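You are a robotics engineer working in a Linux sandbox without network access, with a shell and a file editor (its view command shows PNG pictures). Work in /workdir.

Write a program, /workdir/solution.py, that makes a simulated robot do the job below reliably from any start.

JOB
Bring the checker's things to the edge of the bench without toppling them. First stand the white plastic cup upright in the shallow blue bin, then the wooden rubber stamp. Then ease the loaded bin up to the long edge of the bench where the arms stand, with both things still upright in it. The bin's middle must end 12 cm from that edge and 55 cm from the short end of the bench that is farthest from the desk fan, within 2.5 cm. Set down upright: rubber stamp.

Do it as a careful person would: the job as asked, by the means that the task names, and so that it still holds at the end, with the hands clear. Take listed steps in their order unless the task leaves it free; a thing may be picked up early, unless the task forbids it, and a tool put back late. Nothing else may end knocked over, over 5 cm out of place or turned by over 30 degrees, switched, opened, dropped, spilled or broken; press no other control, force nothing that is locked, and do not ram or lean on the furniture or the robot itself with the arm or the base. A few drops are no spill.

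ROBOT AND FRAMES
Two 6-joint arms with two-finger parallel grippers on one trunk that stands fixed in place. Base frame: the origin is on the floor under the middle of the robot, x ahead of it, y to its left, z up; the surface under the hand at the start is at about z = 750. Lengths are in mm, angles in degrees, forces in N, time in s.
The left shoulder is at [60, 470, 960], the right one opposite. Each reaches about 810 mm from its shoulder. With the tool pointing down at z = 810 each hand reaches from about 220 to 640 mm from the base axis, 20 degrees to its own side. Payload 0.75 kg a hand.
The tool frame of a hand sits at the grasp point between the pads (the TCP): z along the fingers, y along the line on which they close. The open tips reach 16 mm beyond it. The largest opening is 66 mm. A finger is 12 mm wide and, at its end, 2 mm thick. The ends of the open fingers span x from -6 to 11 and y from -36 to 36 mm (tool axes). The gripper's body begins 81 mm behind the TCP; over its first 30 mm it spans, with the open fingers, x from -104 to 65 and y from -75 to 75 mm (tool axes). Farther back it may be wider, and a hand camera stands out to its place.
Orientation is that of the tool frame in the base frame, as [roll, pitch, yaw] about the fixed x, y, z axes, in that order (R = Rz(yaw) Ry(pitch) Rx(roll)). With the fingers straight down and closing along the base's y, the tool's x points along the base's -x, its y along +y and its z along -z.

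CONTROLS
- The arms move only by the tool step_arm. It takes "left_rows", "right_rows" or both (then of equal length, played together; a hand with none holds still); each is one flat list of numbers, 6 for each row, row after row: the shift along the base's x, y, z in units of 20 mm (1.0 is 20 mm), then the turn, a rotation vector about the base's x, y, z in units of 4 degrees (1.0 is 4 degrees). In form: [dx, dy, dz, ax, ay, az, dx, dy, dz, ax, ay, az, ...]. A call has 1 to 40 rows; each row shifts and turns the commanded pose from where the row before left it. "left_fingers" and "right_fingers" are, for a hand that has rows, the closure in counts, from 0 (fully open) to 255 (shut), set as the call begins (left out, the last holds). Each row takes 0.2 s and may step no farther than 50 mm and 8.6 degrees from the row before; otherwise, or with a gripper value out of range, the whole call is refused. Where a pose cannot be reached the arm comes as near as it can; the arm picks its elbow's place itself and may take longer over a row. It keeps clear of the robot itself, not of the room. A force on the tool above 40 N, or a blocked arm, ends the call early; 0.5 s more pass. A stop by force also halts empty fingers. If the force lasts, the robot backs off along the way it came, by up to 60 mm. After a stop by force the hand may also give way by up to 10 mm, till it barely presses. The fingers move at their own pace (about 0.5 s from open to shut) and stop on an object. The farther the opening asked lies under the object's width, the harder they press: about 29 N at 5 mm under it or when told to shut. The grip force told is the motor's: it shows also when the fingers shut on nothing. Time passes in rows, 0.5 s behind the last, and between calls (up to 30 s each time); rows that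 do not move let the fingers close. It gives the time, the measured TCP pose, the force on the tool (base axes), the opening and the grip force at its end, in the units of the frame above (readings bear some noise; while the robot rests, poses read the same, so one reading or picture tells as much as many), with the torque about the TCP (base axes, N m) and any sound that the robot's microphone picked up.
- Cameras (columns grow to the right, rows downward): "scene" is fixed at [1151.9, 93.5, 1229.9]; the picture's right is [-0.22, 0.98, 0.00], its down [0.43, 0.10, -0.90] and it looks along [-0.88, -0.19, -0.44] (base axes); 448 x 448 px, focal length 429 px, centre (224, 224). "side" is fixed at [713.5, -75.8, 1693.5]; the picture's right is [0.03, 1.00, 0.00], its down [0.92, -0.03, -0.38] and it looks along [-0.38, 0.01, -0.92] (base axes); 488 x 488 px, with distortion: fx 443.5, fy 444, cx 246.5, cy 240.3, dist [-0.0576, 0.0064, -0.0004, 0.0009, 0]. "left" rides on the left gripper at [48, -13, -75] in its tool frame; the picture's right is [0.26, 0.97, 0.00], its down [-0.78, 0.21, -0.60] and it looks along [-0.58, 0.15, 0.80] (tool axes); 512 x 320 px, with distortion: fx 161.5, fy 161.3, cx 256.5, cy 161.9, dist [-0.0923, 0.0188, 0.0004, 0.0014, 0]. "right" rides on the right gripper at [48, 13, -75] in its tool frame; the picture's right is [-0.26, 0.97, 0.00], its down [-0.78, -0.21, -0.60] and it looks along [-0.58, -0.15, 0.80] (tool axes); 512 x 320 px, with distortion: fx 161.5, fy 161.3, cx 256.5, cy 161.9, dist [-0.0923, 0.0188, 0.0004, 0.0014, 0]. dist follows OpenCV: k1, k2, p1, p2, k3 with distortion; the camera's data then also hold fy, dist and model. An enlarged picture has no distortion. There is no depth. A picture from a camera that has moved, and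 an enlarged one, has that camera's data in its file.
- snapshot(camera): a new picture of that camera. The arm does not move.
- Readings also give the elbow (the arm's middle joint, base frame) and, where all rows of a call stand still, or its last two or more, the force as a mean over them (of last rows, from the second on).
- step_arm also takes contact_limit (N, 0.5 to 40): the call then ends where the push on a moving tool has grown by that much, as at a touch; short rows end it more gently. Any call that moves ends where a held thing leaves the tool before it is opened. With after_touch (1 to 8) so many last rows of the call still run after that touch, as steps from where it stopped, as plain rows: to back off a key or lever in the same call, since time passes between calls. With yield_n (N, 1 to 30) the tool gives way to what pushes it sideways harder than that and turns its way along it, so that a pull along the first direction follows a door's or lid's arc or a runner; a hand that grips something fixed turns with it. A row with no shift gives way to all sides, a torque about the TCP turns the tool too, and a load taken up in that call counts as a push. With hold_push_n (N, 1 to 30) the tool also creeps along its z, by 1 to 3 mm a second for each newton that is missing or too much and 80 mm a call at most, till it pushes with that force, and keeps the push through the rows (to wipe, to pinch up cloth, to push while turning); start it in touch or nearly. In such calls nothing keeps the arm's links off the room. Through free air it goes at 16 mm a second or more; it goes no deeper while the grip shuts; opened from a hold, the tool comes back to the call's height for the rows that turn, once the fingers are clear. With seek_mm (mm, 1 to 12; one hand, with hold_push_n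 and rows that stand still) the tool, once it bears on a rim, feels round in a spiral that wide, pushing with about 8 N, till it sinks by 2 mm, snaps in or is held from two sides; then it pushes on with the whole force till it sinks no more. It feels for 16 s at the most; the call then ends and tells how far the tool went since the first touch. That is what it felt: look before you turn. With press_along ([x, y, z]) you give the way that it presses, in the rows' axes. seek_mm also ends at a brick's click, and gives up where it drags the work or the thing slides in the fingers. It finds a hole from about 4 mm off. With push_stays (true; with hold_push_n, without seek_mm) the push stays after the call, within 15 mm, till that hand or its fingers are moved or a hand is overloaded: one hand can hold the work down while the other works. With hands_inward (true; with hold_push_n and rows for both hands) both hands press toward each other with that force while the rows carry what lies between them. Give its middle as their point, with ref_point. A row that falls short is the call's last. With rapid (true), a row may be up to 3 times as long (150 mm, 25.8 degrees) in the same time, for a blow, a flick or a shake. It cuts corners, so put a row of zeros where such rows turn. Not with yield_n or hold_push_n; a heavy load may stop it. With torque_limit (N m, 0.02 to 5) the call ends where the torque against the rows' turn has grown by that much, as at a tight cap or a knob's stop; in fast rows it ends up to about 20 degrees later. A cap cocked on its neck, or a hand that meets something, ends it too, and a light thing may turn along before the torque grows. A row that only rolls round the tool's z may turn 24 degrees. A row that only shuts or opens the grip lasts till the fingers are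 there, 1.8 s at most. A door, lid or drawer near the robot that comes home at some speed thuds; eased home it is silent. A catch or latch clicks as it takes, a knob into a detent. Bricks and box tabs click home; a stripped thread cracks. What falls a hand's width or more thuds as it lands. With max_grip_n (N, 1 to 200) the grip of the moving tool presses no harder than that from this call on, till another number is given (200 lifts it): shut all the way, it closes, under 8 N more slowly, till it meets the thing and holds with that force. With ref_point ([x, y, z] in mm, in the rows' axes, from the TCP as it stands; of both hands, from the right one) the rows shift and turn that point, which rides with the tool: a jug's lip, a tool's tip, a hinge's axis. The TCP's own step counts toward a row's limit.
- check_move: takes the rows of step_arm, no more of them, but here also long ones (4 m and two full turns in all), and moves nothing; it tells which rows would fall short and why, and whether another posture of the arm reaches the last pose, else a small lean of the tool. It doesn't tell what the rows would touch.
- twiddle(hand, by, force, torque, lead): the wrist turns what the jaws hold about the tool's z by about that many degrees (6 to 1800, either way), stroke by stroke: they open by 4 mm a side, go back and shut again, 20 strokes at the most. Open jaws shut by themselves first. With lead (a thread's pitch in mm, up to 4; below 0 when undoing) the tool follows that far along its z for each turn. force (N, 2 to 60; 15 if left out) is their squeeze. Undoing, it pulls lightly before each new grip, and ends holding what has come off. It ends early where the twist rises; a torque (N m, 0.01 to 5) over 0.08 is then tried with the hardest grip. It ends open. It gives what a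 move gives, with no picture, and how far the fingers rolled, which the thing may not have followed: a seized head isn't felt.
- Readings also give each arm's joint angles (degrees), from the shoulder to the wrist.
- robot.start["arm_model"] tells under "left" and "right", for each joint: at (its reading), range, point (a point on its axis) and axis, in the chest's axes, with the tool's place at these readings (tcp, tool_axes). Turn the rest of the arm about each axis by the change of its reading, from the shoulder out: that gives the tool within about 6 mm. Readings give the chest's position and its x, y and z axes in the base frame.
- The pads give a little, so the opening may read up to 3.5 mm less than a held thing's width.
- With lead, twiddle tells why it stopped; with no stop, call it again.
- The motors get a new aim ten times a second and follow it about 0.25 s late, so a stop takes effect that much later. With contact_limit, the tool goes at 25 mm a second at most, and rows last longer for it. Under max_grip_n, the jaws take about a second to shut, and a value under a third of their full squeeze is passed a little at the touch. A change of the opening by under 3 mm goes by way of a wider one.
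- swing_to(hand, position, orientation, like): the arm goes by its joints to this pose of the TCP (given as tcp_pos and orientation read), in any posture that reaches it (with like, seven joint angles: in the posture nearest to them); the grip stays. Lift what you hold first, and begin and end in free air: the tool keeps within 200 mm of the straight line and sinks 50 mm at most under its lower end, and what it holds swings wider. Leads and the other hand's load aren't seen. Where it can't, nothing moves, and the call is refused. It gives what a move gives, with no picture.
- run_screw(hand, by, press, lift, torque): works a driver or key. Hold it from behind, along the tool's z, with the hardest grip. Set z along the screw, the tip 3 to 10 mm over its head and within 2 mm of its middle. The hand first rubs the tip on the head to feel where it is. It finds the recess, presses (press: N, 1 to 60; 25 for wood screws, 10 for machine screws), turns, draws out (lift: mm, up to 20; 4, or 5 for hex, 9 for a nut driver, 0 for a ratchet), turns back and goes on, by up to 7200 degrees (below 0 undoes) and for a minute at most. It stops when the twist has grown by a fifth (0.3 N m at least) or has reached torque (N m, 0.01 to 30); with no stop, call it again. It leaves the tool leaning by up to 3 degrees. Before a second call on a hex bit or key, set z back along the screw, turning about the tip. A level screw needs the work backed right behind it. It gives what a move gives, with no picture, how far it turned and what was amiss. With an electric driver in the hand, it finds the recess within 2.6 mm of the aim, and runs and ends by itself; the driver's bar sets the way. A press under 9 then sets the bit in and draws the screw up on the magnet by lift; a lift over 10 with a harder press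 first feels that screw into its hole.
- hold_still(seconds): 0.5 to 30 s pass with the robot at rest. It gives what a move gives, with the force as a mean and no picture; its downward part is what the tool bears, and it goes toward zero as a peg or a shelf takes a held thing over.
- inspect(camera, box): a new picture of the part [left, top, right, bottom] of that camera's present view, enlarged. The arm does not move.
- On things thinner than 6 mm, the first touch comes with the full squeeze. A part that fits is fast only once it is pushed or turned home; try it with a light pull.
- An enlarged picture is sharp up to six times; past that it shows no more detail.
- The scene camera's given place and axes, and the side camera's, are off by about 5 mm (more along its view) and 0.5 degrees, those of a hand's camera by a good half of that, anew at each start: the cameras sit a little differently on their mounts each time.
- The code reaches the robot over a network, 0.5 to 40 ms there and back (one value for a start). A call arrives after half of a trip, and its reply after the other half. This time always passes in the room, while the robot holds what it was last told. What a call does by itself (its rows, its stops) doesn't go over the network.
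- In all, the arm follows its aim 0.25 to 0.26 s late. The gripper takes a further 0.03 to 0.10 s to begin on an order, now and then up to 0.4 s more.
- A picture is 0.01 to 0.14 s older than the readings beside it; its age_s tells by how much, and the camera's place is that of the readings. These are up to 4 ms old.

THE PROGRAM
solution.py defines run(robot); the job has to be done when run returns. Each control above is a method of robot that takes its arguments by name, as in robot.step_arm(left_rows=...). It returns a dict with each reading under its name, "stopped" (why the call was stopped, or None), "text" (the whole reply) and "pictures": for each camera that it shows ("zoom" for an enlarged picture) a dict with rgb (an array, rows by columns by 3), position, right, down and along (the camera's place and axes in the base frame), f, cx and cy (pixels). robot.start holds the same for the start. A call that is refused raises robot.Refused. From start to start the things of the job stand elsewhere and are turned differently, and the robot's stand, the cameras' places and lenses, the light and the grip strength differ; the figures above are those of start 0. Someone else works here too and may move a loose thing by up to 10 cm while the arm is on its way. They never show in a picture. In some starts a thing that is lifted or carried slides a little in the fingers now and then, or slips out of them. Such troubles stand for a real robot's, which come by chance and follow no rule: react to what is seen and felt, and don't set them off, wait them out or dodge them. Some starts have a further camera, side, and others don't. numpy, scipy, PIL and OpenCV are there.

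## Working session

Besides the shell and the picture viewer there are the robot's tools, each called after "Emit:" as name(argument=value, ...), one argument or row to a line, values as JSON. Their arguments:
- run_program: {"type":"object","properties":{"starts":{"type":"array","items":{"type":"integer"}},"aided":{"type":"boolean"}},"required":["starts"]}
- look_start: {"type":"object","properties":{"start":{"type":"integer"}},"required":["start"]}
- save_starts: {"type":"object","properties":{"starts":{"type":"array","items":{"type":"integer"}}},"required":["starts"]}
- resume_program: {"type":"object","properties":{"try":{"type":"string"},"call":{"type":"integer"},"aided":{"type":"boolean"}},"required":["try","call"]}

Start 0 reads:
t: 0.0
left_tcp_pos: [333.8, 115.4, 988.2]
left_orientation: [179.4, -0.6, -180.0]
left_wrist_force: [-0.4, 0.1, 0.5]
left_torque: [-0.03, -0.06, -0.01]
left_finger_gap: 66.0
left_finger_force: 0.0
left_joint angles: [52.2, 18.9, 0.0, 78.2, 0.2, 83.8, 52.2]
left_elbow: [153.6, 348.1, 1226.8]
right_tcp_pos: [327.4, -133.8, 1028.8]
right_orientation: [-179.5, -0.5, -179.9]
right_wrist_force: [-0.5, 0.2, -0.5]
right_torque: [0.08, -0.02, 0.01]
right_finger_gap: 65.8
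right_finger_force: 0.1
right_joint angles: [51.5, 14.4, 0.0, 77.0, 0.1, 89.4, 51.3]
right_elbow: [144.1, -367.2, 1236.8]
chest position: [-0.1, 0.1, 960.1]
chest axes: [[1.0, 0.0, 0.0], [0.0, 1.0, 0.0], [0.0, 0.0, 1.0]]
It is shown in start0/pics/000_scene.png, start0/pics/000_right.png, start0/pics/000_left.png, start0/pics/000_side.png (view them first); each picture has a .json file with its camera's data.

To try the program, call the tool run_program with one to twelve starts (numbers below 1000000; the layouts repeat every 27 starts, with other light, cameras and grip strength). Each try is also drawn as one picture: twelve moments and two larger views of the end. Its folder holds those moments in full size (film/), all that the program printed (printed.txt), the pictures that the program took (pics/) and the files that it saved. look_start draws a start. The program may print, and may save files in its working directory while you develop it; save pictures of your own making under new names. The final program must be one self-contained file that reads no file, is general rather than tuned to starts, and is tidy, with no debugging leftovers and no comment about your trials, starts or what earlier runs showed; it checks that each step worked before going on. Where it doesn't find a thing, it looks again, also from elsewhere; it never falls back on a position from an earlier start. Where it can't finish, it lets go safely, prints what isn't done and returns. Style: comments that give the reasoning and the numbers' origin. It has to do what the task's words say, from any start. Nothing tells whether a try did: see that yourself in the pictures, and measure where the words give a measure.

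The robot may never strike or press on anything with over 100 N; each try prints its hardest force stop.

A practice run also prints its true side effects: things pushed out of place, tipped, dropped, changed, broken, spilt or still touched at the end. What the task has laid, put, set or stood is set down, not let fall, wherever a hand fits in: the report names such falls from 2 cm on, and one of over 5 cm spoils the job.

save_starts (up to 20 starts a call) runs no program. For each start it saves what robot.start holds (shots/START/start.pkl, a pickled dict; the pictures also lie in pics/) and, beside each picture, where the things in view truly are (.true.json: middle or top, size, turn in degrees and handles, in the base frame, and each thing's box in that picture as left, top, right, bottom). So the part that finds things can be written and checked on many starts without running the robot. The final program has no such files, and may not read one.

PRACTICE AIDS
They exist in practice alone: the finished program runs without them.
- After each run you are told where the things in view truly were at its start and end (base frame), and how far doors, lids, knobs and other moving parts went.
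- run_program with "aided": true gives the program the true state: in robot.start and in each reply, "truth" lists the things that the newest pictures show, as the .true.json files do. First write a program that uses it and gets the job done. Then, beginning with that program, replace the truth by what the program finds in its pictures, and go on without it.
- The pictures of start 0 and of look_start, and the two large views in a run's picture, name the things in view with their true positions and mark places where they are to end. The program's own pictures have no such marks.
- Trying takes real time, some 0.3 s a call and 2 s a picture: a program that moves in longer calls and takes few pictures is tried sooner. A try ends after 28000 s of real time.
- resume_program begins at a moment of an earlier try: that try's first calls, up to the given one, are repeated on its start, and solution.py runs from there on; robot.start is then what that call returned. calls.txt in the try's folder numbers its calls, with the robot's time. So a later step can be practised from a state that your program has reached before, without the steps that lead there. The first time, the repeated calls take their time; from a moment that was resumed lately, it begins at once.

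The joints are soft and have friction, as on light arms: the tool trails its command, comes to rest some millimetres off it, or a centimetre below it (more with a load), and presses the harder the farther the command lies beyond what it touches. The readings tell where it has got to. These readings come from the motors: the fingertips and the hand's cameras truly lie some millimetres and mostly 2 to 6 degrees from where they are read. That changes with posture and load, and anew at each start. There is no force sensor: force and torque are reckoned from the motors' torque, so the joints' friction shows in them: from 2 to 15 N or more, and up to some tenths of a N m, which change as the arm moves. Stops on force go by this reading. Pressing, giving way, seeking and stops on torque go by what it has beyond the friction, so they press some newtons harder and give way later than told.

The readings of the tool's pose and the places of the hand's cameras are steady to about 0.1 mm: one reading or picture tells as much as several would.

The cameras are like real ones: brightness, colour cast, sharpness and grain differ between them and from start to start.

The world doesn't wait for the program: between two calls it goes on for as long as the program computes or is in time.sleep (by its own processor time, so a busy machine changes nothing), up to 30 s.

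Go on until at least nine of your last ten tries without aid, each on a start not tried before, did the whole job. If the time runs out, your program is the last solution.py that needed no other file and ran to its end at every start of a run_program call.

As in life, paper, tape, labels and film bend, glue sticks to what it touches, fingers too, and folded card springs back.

```bash
cd /workdir; ls -laR . | head -50; cat start0/pics/*.json; nproc; free -g; python3 -V
```

```text
.:
total 16
drwxr-xr-x  4 agent agent 4096 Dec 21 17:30 .
drwxr-xr-x 22 root  root  4096 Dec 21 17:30 ..
drwxr-xr-x  2 agent agent 4096 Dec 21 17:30 pics
drwxr-xr-x  3 agent agent 4096 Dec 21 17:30 start0

./pics:
total 8
drwxr-xr-x 2 agent agent 4096 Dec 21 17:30 .
drwxr-xr-x 4 agent agent 4096 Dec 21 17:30 ..

./start0:
total 12
drwxr-xr-x 3 agent agent 4096 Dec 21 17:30 .
drwxr-xr-x 4 agent agent 4096 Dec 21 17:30 ..
drwxr-xr-x 2 agent agent 4096 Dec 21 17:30 pics

./start0/pics:
total 1120
drwxr-xr-x 2 agent agent   4096 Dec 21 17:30 .
drwxr-xr-x 3 agent agent   4096 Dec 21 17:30 ..
-rw-r--r-- 1 agent agent    273 Jan  1  1970 000_left.json
-rw-r--r-- 1 agent agent 256407 Jan  1  1970 000_left.png
-rw-r--r-- 1 agent agent    276 Jan  1  1970 000_right.json
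-rw-r--r-- 1 agent agent 240891 Jan  1  1970 000_right.png
-rw-r--r-- 1 agent agent    195 Jan  1  1970 000_scene.json
-rw-r--r-- 1 agent agent 280573 Jan  1  1970 000_scene.png
-rw-r--r-- 1 agent agent    274 Jan  1  1970 000_side.json
-rw-r--r-- 1 agent agent 336755 Jan  1  1970 000_side.png
{"position": [285.6, 102.3, 1063.9], "right": [-0.2544, 0.967, 0.0114], "down": [0.7816, 0.1986, 0.5913], "along": [0.5696, 0.1594, -0.8064], "f": 161.5, "cx": 256.5, "cy": 161.9, "fy": 161.3, "dist": [-0.0923, 0.0188, 0.0004, 0.0014, 0], "model": "radial", "age_s": 0.031}{"position": [279.6, -119.1, 1104.3], "right": [0.2556, 0.9667, -0.0108], "down": [0.7807, -0.1999, 0.592], "along": [0.5701, -0.1598, -0.8059], "f": 161.5, "cx": 256.5, "cy": 161.9, "fy": 161.3, "dist": [-0.0923, 0.0188, 0.0004, 0.0014, 0], "model": "radial", "age_s": 0.032}{"position": [1151.9, 93.5, 1229.9], "right": [-0.217, 0.9762, 0.0], "down": [0.4303, 0.0957, -0.8976], "along": [-0.8762, -0.1948, -0.4408], "f": 429.1, "cx": 224.0, "cy": 224.0, "age_s": 0.083}{"position": [713.5, -75.8, 1693.5], "right": [0.0299, 0.9996, 0.0], "down": [0.9244, -0.0276, -0.3805], "along": [-0.3803, 0.0114, -0.9248], "f": 443.5, "cx": 246.5, "cy": 240.3, "fy": 444.0, "dist": [-0.0576, 0.0064, -0.0004, 0.0009, 0], "model": "radial", "age_s": 0.104}2
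               total        used        free      shared  buff/cache   available
Mem:               3           0           3           0           0           3
Swap:              0           0           0
Python 3.13.15
```

View /workdir/start0/pics/000_scene.png

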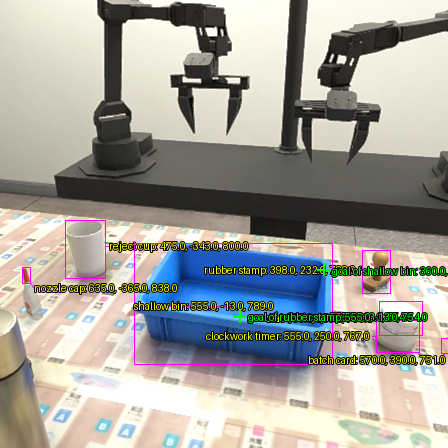

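View /workdir/start0/pics/000_side.png

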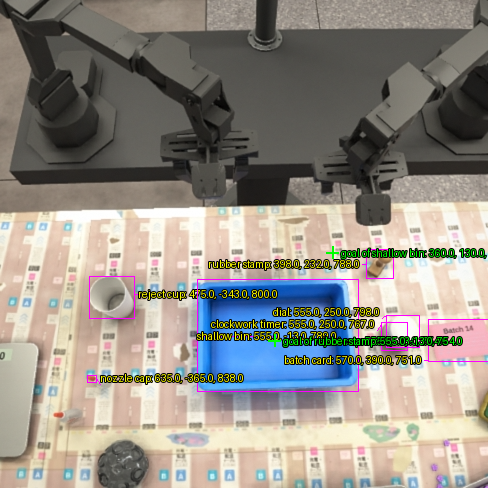

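View /workdir/start0/pics/000_left.png

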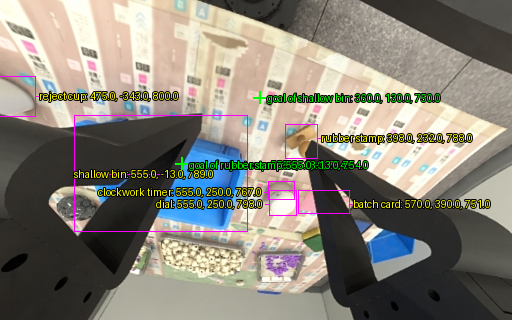

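View /workdir/start0/pics/000_right.png

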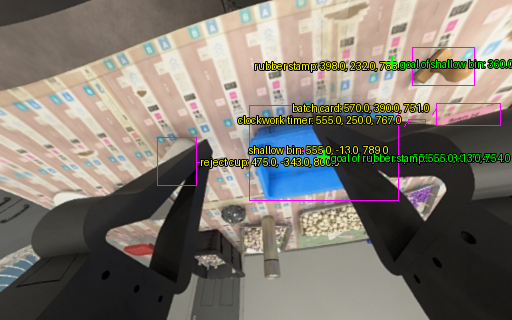

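Emit:
save_starts(
  starts=[0,1,2,3,4,5,6,7,8,9,10,11,12,13,14,15,16,17,18,19],
)

```text
shots/0: start.pkl, pics/000_scene.true.json, pics/000_right.true.json, pics/000_left.true.json, pics/000_side.true.json
shots/1: start.pkl, pics/000_scene.true.json, pics/000_right.true.json, pics/000_left.true.json, pics/000_side.true.json
shots/2: start.pkl, pics/000_scene.true.json, pics/000_right.true.json, pics/000_left.true.json, pics/000_side.true.json
shots/3: start.pkl, pics/000_scene.true.json, pics/000_right.true.json, pics/000_left.true.json, pics/000_side.true.json
shots/4: start.pkl, pics/000_scene.true.json, pics/000_right.true.json, pics/000_left.true.json, pics/000_side.true.json
shots/5: start.pkl, pics/000_scene.true.json, pics/000_right.true.json, pics/000_left.true.json, pics/000_side.true.json
shots/6: start.pkl, pics/000_scene.true.json, pics/000_right.true.json, pics/000_left.true.json, pics/000_side.true.json
shots/7: start.pkl, pics/000_scene.true.json, pics/000_right.true.json, pics/000_left.true.json, pics/000_side.true.json
shots/8: start.pkl, pics/000_scene.true.json, pics/000_right.true.json, pics/000_left.true.json, pics/000_side.true.json
shots/9: start.pkl, pics/000_scene.true.json, pics/000_right.true.json, pics/000_left.true.json, pics/000_side.true.json
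shots/10: start.pkl, pics/000_scene.true.json, pics/000_right.true.json, pics/000_left.true.json, pics/000_side.true.json
shots/11: start.pkl, pics/000_scene.true.json, pics/000_right.true.json, pics/000_left.true.json, pics/000_side.true.json
shots/12: start.pkl, pics/000_scene.true.json, pics/000_right.true.json, pics/000_left.true.json, pics/000_side.true.json
shots/13: start.pkl, pics/000_scene.true.json, pics/000_right.true.json, pics/000_left.true.json, pics/000_side.true.json
shots/14: start.pkl, pics/000_scene.true.json, pics/000_right.true.json, pics/000_left.true.json, pics/000_side.true.json
shots/15: start.pkl, pics/000_scene.true.json, pics/000_right.true.json, pics/000_left.true.json, pics/000_side.true.json
shots/16: start.pkl, pics/000_scene.true.json, pics/000_right.true.json, pics/000_left.true.json, pics/000_side.true.json
shots/17: start.pkl, pics/000_scene.true.json, pics/000_right.true.json, pics/000_left.true.json, pics/000_side.true.json
shots/18: start.pkl, pics/000_scene.true.json, pics/000_right.true.json, pics/000_left.true.json, pics/000_side.true.json
shots/19: start.pkl, pics/000_scene.true.json, pics/000_right.true.json, pics/000_left.true.json, pics/000_side.true.json
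```

Emit:
look_start(
  start=1,
)

```text
t: 0.0
left_tcp_pos: [285.6, 49.2, 1041.8]
left_orientation: [179.3, -0.5, -180.0]
left_wrist_force: [-0.1, -0.1, -0.1]
left_torque: [-0.03, -0.02, -0.04]
left_finger_gap: 66.0
left_finger_force: 0.1
left_joint angles: [61.7, 25.4, 0.0, 57.7, 0.2, 97.8, 61.7]
left_elbow: [145.4, 311.7, 1203.6]
right_tcp_pos: [468.4, -360.8, 1001.6]
right_orientation: [-179.7, -0.6, 180.0]
right_wrist_force: [1.6, 0.3, 0.6]
right_torque: [0.01, -0.1, 0.01]
right_finger_gap: 66.0
right_finger_force: 0.2
right_joint angles: [15.0, 13.4, 0.0, 83.6, -0.1, 83.7, 15.0]
right_elbow: [180.0, -437.6, 1237.4]
chest position: [-0.1, -0.1, 960.1]
chest axes: [[1.0, 0.0, 0.0], [0.0, 1.0, 0.0], [0.0, 0.0, 1.0]]
pictures: runs/002_start1/pics/000_scene.png, runs/002_start1/pics/000_right.png, runs/002_start1/pics/000_left.png, runs/002_start1/pics/000_side.png
```

Emit:
save_starts(
  starts=[20,21,22,23,24,25,26,27,28,29,30,31,32,33,34,35,36,37,38,39],
)

```text
shots/20: start.pkl, pics/000_scene.true.json, pics/000_right.true.json, pics/000_left.true.json, pics/000_side.true.json
shots/21: start.pkl, pics/000_scene.true.json, pics/000_right.true.json, pics/000_left.true.json, pics/000_side.true.json
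shots/22: start.pkl, pics/000_scene.true.json, pics/000_right.true.json, pics/000_left.true.json, pics/000_side.true.json
shots/23: start.pkl, pics/000_scene.true.json, pics/000_right.true.json, pics/000_left.true.json, pics/000_side.true.json
shots/24: start.pkl, pics/000_scene.true.json, pics/000_right.true.json, pics/000_left.true.json, pics/000_side.true.json
shots/25: start.pkl, pics/000_scene.true.json, pics/000_right.true.json, pics/000_left.true.json, pics/000_side.true.json
shots/26: start.pkl, pics/000_scene.true.json, pics/000_right.true.json, pics/000_left.true.json, pics/000_side.true.json
shots/27: start.pkl, pics/000_scene.true.json, pics/000_right.true.json, pics/000_left.true.json, pics/000_side.true.json
shots/28: start.pkl, pics/000_scene.true.json, pics/000_right.true.json, pics/000_left.true.json, pics/000_side.true.json
shots/29: start.pkl, pics/000_scene.true.json, pics/000_right.true.json, pics/000_left.true.json, pics/000_side.true.json
shots/30: start.pkl, pics/000_scene.true.json, pics/000_right.true.json, pics/000_left.true.json, pics/000_side.true.json
shots/31: start.pkl, pics/000_scene.true.json, pics/000_right.true.json, pics/000_left.true.json, pics/000_side.true.json
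shots/32: start.pkl, pics/000_scene.true.json, pics/000_right.true.json, pics/000_left.true.json, pics/000_side.true.json
shots/33: start.pkl, pics/000_scene.true.json, pics/000_right.true.json, pics/000_left.true.json, pics/000_side.true.json
shots/34: start.pkl, pics/000_scene.true.json, pics/000_right.true.json, pics/000_left.true.json, pics/000_side.true.json
shots/35: start.pkl, pics/000_scene.true.json, pics/000_right.true.json, pics/000_left.true.json, pics/000_side.true.json
shots/36: start.pkl, pics/000_scene.true.json, pics/000_right.true.json, pics/000_left.true.json, pics/000_side.true.json
shots/37: start.pkl, pics/000_scene.true.json, pics/000_right.true.json, pics/000_left.true.json, pics/000_side.true.json
shots/38: start.pkl, pics/000_scene.true.json, pics/000_right.true.json, pics/000_left.true.json, pics/000_side.true.json
shots/39: start.pkl, pics/000_scene.true.json, pics/000_right.true.json, pics/000_left.true.json, pics/000_side.true.json
```

```bash
cd /workdir; ls shots/0 shots/0/pics; cat shots/0/pics/*.true.json; python3 -c "
import pickle
d=pickle.load(open('shots/0/start.pkl','rb'))
for k,v in d.items():
    if k=='pictures':
        for c,p in v.items(): print(c,{a:(b if a!='rgb' else b.shape) for a,b in p.items()})
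    else: print(k,repr(v))
"; pip list 2>/dev/null
```

```text
shots/0:
pics
start.pkl

shots/0/pics:
000_left.json
000_left.png
000_left.true.json
000_right.json
000_right.png
000_right.true.json
000_scene.json
000_scene.png
000_scene.true.json
000_side.json
000_side.png
000_side.true.json
{"time_s": 0.0, "things": [{"name": "reject cup", "centre": [475.0, -343.0, 800.0], "size": [74.0, 72.0, 100.0], "yaw": 58.0, "tilt": 0, "foot_top_z": [750.0, 850.0], "box": [-11, 76, 35, 116]}, {"name": "shallow blue bin", "top": [555.0, -13.0, 754.0], "size": [168.0, 261.0], "yaw": 180.0}, {"name": "rubber stamp", "centre": [398.0, 232.0, 788.0], "size": [58.0, 30.0, 76.0], "yaw": 142.0, "tilt": 0, "foot_top_z": [750.0, 826.0], "box": [285, 124, 317, 158]}, {"name": "shallow bin", "centre": [555.0, -13.0, 789.0], "size": [212.0, 305.0, 78.0], "yaw": 180.0, "tilt": 0, "foot_top_z": [750.0, 828.0], "box": [74, 115, 247, 231]}, {"name": "bare bench strip", "top": [370.0, -100.0, 750.0], "size": [1200.0, 240.0], "yaw": 90.0}, {"name": "dial", "centre": [555.0, 250.0, 798.0], "moves": "turns", "axis": [0.0, 0.0, -1.0], "pivot": [555.0, 250.0, 789.0], "now": 0.0, "shut_open": [0.0, 355.0], "box": [269, 190, 296, 215]}, {"name": "clockwork timer", "centre": [555.0, 250.0, 767.0], "size": [62.0, 62.0, 34.0], "yaw": -110.0, "tilt": 0, "foot_top_z": [750.0, 784.0], "box": [268, 181, 294, 199]}, {"name": "batch card", "centre": [570.0, 390.0, 751.0], "size": [127.0, 76.0, 2.0], "yaw": 94.0, "tilt": 0, "foot_top_z": [750.0, 752.0], "box": [298, 190, 349, 213]}, {"name": "nozzle cap", "centre": [635.0, -365.0, 838.0], "size": [11.0, 10.0, 28.0], "yaw": 65.0, "tilt": 0, "foot_top_z": [824.0, 852.0]}]}{"time_s": 0.0, "things": [{"name": "reject cup", "centre": [475.0, -343.0, 800.0], "size": [74.0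, 72.0, 100.0], "yaw": 58.0, "tilt": 0, "foot_top_z": [750.0, 850.0], "box": [157, 137, 196, 185]}, {"name": "shallow blue bin", "top": [555.0, -13.0, 754.0], "size": [168.0, 261.0], "yaw": 180.0}, {"name": "rubber stamp", "centre": [398.0, 232.0, 788.0], "size": [58.0, 30.0, 76.0], "yaw": 142.0, "tilt": 0, "foot_top_z": [750.0, 826.0], "box": [412, 47, 474, 85]}, {"name": "shallow bin", "centre": [555.0, -13.0, 789.0], "size": [212.0, 305.0, 78.0], "yaw": 180.0, "tilt": 0, "foot_top_z": [750.0, 828.0], "box": [249, 105, 398, 200]}, {"name": "bare bench strip", "top": [370.0, -100.0, 750.0], "size": [1200.0, 240.0], "yaw": 90.0}, {"name": "dial", "centre": [555.0, 250.0, 798.0], "moves": "turns", "axis": [0.0, 0.0, -1.0], "pivot": [555.0, 250.0, 789.0], "now": 0.0, "shut_open": [0.0, 355.0]}, {"name": "clockwork timer", "centre": [555.0, 250.0, 767.0], "size": [62.0, 62.0, 34.0], "yaw": -110.0, "tilt": 0, "foot_top_z": [750.0, 784.0], "box": [408, 119, 425, 123]}, {"name": "batch card", "centre": [570.0, 390.0, 751.0], "size": [127.0, 76.0, 2.0], "yaw": 94.0, "tilt": 0, "foot_top_z": [750.0, 752.0], "box": [436, 103, 500, 125]}, {"name": "nozzle cap", "centre": [635.0, -365.0, 838.0], "size": [11.0, 10.0, 28.0], "yaw": 65.0, "tilt": 0, "foot_top_z": [824.0, 852.0]}]}{"time_s": 0.0, "things": [{"name": "reject cup", "centre": [475.0, -343.0, 800.0], "size": [74.0, 72.0, 100.0], "yaw": 58.0, "tilt": 0, "foot_top_z": [750.0, 850.0], "box": [65, 220, 105, 278]}, {"name": "shallow blue bin", "top": [555.0, -13.0, 754.0], "size": [168.0, 261.0], "yaw": 180.0}, {"name": "rubber stamp", "centre": [398.0, 232.0, 788.0], "size": [58.0, 30.0, 76.0], "yaw": 142.0, "tilt": 0, "foot_top_z": [750.0, 826.0], "box": [362, 250, 390, 293]}, {"name": "shallow bin", "centre": [555.0, -13.0,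 789.0], "size": [212.0, 305.0, 78.0], "yaw": 180.0, "tilt": 0, "foot_top_z": [750.0, 828.0], "box": [134, 243, 332, 364]}, {"name": "bare bench strip", "top": [370.0, -100.0, 750.0], "size": [1200.0, 240.0], "yaw": 90.0}, {"name": "dial", "centre": [555.0, 250.0, 798.0], "moves": "turns", "axis": [0.0, 0.0, -1.0], "pivot": [555.0, 250.0, 789.0], "now": 0.0, "shut_open": [0.0, 355.0], "box": [379, 301, 422, 335]}, {"name": "clockwork timer", "centre": [555.0, 250.0, 767.0], "size": [62.0, 62.0, 34.0], "yaw": -110.0, "tilt": 0, "foot_top_z": [750.0, 784.0], "box": [376, 320, 419, 352]}, {"name": "batch card", "centre": [570.0, 390.0, 751.0], "size": [127.0, 76.0, 2.0], "yaw": 94.0, "tilt": 0, "foot_top_z": [750.0, 752.0], "box": [441, 338, 448, 353]}, {"name": "nozzle cap", "centre": [635.0, -365.0, 838.0], "size": [11.0, 10.0, 28.0], "yaw": 65.0, "tilt": 0, "foot_top_z": [824.0, 852.0], "box": [22, 267, 30, 283]}]}{"time_s": 0.0, "things": [{"name": "reject cup", "centre": [475.0, -343.0, 800.0], "size": [74.0, 72.0, 100.0], "yaw": 58.0, "tilt": 0, "foot_top_z": [750.0, 850.0], "box": [89, 276, 134, 318]}, {"name": "shallow blue bin", "top": [555.0, -13.0, 754.0], "size": [168.0, 261.0], "yaw": 180.0}, {"name": "rubber stamp", "centre": [398.0, 232.0, 788.0], "size": [58.0, 30.0, 76.0], "yaw": 142.0, "tilt": 0, "foot_top_z": [750.0, 826.0], "box": [366, 249, 393, 278]}, {"name": "shallow bin", "centre": [555.0, -13.0, 789.0], "size": [212.0, 305.0, 78.0], "yaw": 180.0, "tilt": 0, "foot_top_z": [750.0, 828.0], "box": [197, 279, 358, 391]}, {"name": "bare bench strip", "top": [370.0, -100.0, 750.0], "size": [1200.0, 240.0], "yaw": 90.0}, {"name": "dial", "centre": [555.0, 250.0, 798.0], "moves": "turns", "axis": [0.0, 0.0, -1.0], "pivot": [555.0, 250.0, 789.0], "now": 0.0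, "shut_open": [0.0, 355.0], "box": [386, 315, 419, 347]}, {"name": "clockwork timer", "centre": [555.0, 250.0, 767.0], "size": [62.0, 62.0, 34.0], "yaw": -110.0, "tilt": 0, "foot_top_z": [750.0, 784.0], "box": [381, 322, 407, 350]}, {"name": "batch card", "centre": [570.0, 390.0, 751.0], "size": [127.0, 76.0, 2.0], "yaw": 94.0, "tilt": 0, "foot_top_z": [750.0, 752.0], "box": [428, 319, 494, 361]}, {"name": "nozzle cap", "centre": [635.0, -365.0, 838.0], "size": [11.0, 10.0, 28.0], "yaw": 65.0, "tilt": 0, "foot_top_z": [824.0, 852.0], "box": [87, 375, 96, 382]}]}stopped None
text 't: 0.0\nleft_tcp_pos: [333.8, 115.4, 988.2]\nleft_orientation: [179.4, -0.6, -180.0]\nleft_wrist_force: [-0.4, 0.1, 0.5]\nleft_torque: [-0.03, -0.06, -0.01]\nleft_finger_gap: 66.0\nleft_finger_force: 0.0\nleft_joint angles: [52.2, 18.9, 0.0, 78.2, 0.2, 83.8, 52.2]\nleft_elbow: [153.6, 348.1, 1226.8]\nright_tcp_pos: [327.4, -133.8, 1028.8]\nright_orientation: [-179.5, -0.5, -179.9]\nright_wrist_force: [-0.5, 0.2, -0.5]\nright_torque: [0.08, -0.02, 0.01]\nright_finger_gap: 65.8\nright_finger_force: 0.1\nright_joint angles: [51.5, 14.4, 0.0, 77.0, 0.1, 89.4, 51.3]\nright_elbow: [144.1, -367.2, 1236.8]\nchest position: [-0.1, 0.1, 960.1]\nchest axes: [[1.0, 0.0, 0.0], [0.0, 1.0, 0.0], [0.0, 0.0, 1.0]]'
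t 0.0
left_tcp_pos [333.8, 115.4, 988.2]
left_orientation [179.4, -0.6, -180.0]
left_wrist_force [-0.4, 0.1, 0.5]
left_torque [-0.03, -0.06, -0.01]
left_finger_gap 66.0
left_finger_force 0.0
left_joint angles [52.2, 18.9, 0.0, 78.2, 0.2, 83.8, 52.2]
left_elbow [153.6, 348.1, 1226.8]
right_tcp_pos [327.4, -133.8, 1028.8]
right_orientation [-179.5, -0.5, -179.9]
right_wrist_force [-0.5, 0.2, -0.5]
right_torque [0.08, -0.02, 0.01]
right_finger_gap 65.8
right_finger_force 0.1
right_joint angles [51.5, 14.4, 0.0, 77.0, 0.1, 89.4, 51.3]
right_elbow [144.1, -367.2, 1236.8]
chest position [-0.1, 0.1, 960.1]
chest axes [[1.0, 0.0, 0.0], [0.0, 1.0, 0.0], [0.0, 0.0, 1.0]]
scene {'position': array([1151.9,   93.5, 1229.9]), 'right': array([-0.217 ,  0.9762,  0.    ]), 'down': array([ 0.4303,  0.0957, -0.8976]), 'along': array([-0.8762, -0.1948, -0.4408]), 'f': 429.1, 'cx': 224.0, 'cy': 224.0, 'age_s': 0.083, 'rgb': (448, 448, 3)}
right {'position': array([ 279.6, -119.1, 1104.3]), 'right': array([ 0.2556,  0.9667, -0.0108]), 'down': array([ 0.7807, -0.1999,  0.592 ]), 'along': array([ 0.5701, -0.1598, -0.8059]), 'f': 161.5, 'cx': 256.5, 'cy': 161.9, 'fy': 161.3, 'dist': array([-0.0923,  0.0188,  0.0004,  0.0014,  0.    ]), 'model': 'radial', 'age_s': 0.032, 'rgb': (320, 512, 3)}
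left {'position': array([ 285.6,  102.3, 1063.9]), 'right': array([-0.2544,  0.967 ,  0.0114]), 'down': array([0.7816, 0.1986, 0.5913]), 'along': array([ 0.5696,  0.1594, -0.8064]), 'f': 161.5, 'cx': 256.5, 'cy': 161.9, 'fy': 161.3, 'dist': array([-0.0923,  0.0188,  0.0004,  0.0014,  0.    ]), 'model': 'radial', 'age_s': 0.031, 'rgb': (320, 512, 3)}
side {'position': array([ 713.5,  -75.8, 1693.5]), 'right': array([0.0299, 0.9996, 0.    ]), 'down': array([ 0.9244, -0.0276, -0.3805]), 'along': array([-0.3803,  0.0114, -0.9248]), 'f': 443.5, 'cx': 246.5, 'cy': 240.3, 'fy': 444.0, 'dist': array([-0.0576,  0.0064, -0.0004,  0.0009,  0.    ]), 'model': 'radial', 'age_s': 0.104, 'rgb': (488, 488, 3)}
arm_model {'left': {'at': [52.24, 18.85, 0.01, 78.17, 0.16, 83.81, 52.15], 'range': [[-175.0, 175.0], [-104.0, 70.0], [0.0, 0.0], [2.0, 178.0], [-175.0, 175.0], [-105.0, 126.0], [-175.0, 175.0]], 'point': [[60.0, 470.0, -48.0], [60.0, 470.0, 0.0], [60.0, 470.0, 0.0], [153.9, 348.8, 264.7], [275.4, 191.9, 240.2], [336.2, 113.4, 228.0], [335.1, 114.5, 123.3]], 'axis': [[0.0, 0.0, -1.0], [0.7906, 0.6124, 0.0], [0.0, 0.0, 0.0], [0.7906, 0.6124, 0.0], [-0.6078, 0.7846, 0.1223], [0.7903, 0.6127, -0.0027], [0.011, -0.0098, 0.9999]], 'slides': [False, False, False, False, False, False, False], 'tcp': [334.1, 115.4, 28.3], 'tool_axes': [[-0.9999, 0.0003, 0.0102], [0.0004, 1.0, 0.0098], [-0.0102, 0.0098, -0.9999]]}, 'right': {'at': [51.47, 14.39, 0.0, 76.97, 0.14, 89.38, 51.32], 'range': [[-175.0, 175.0], [-104.0, 70.0], [0.0, 0.0], [2.0, 178.0], [-175.0, 175.0], [-105.0, 126.0], [-175.0, 175.0]], 'point': [[60.0, -470.0, -48.1], [60.0, -470.0, 0.0], [60.0, -470.0, 0.0], [142.4, -366.5, 275.8], [267.0, -210.1, 271.0], [329.2, -131.9, 268.7], [328.2, -132.8, 163.9]], 'axis': [[0.0, 0.0, 1.0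], [-0.7822, 0.623, 0.0], [0.0, 0.0, 0.0], [-0.7822, 0.623, 0.0], [0.6228, 0.782, -0.0237], [-0.7822, 0.623, 0.0024], [-0.0099, -0.0087, -0.9999]], 'slides': [False, False, False, False, False, False, False], 'tcp': [327.3, -133.7, 68.9], 'tool_axes': [[-1.0, -0.0017, 0.0092], [-0.0018, 1.0, -0.0086], [-0.0091, -0.0087, -0.9999]]}}
```

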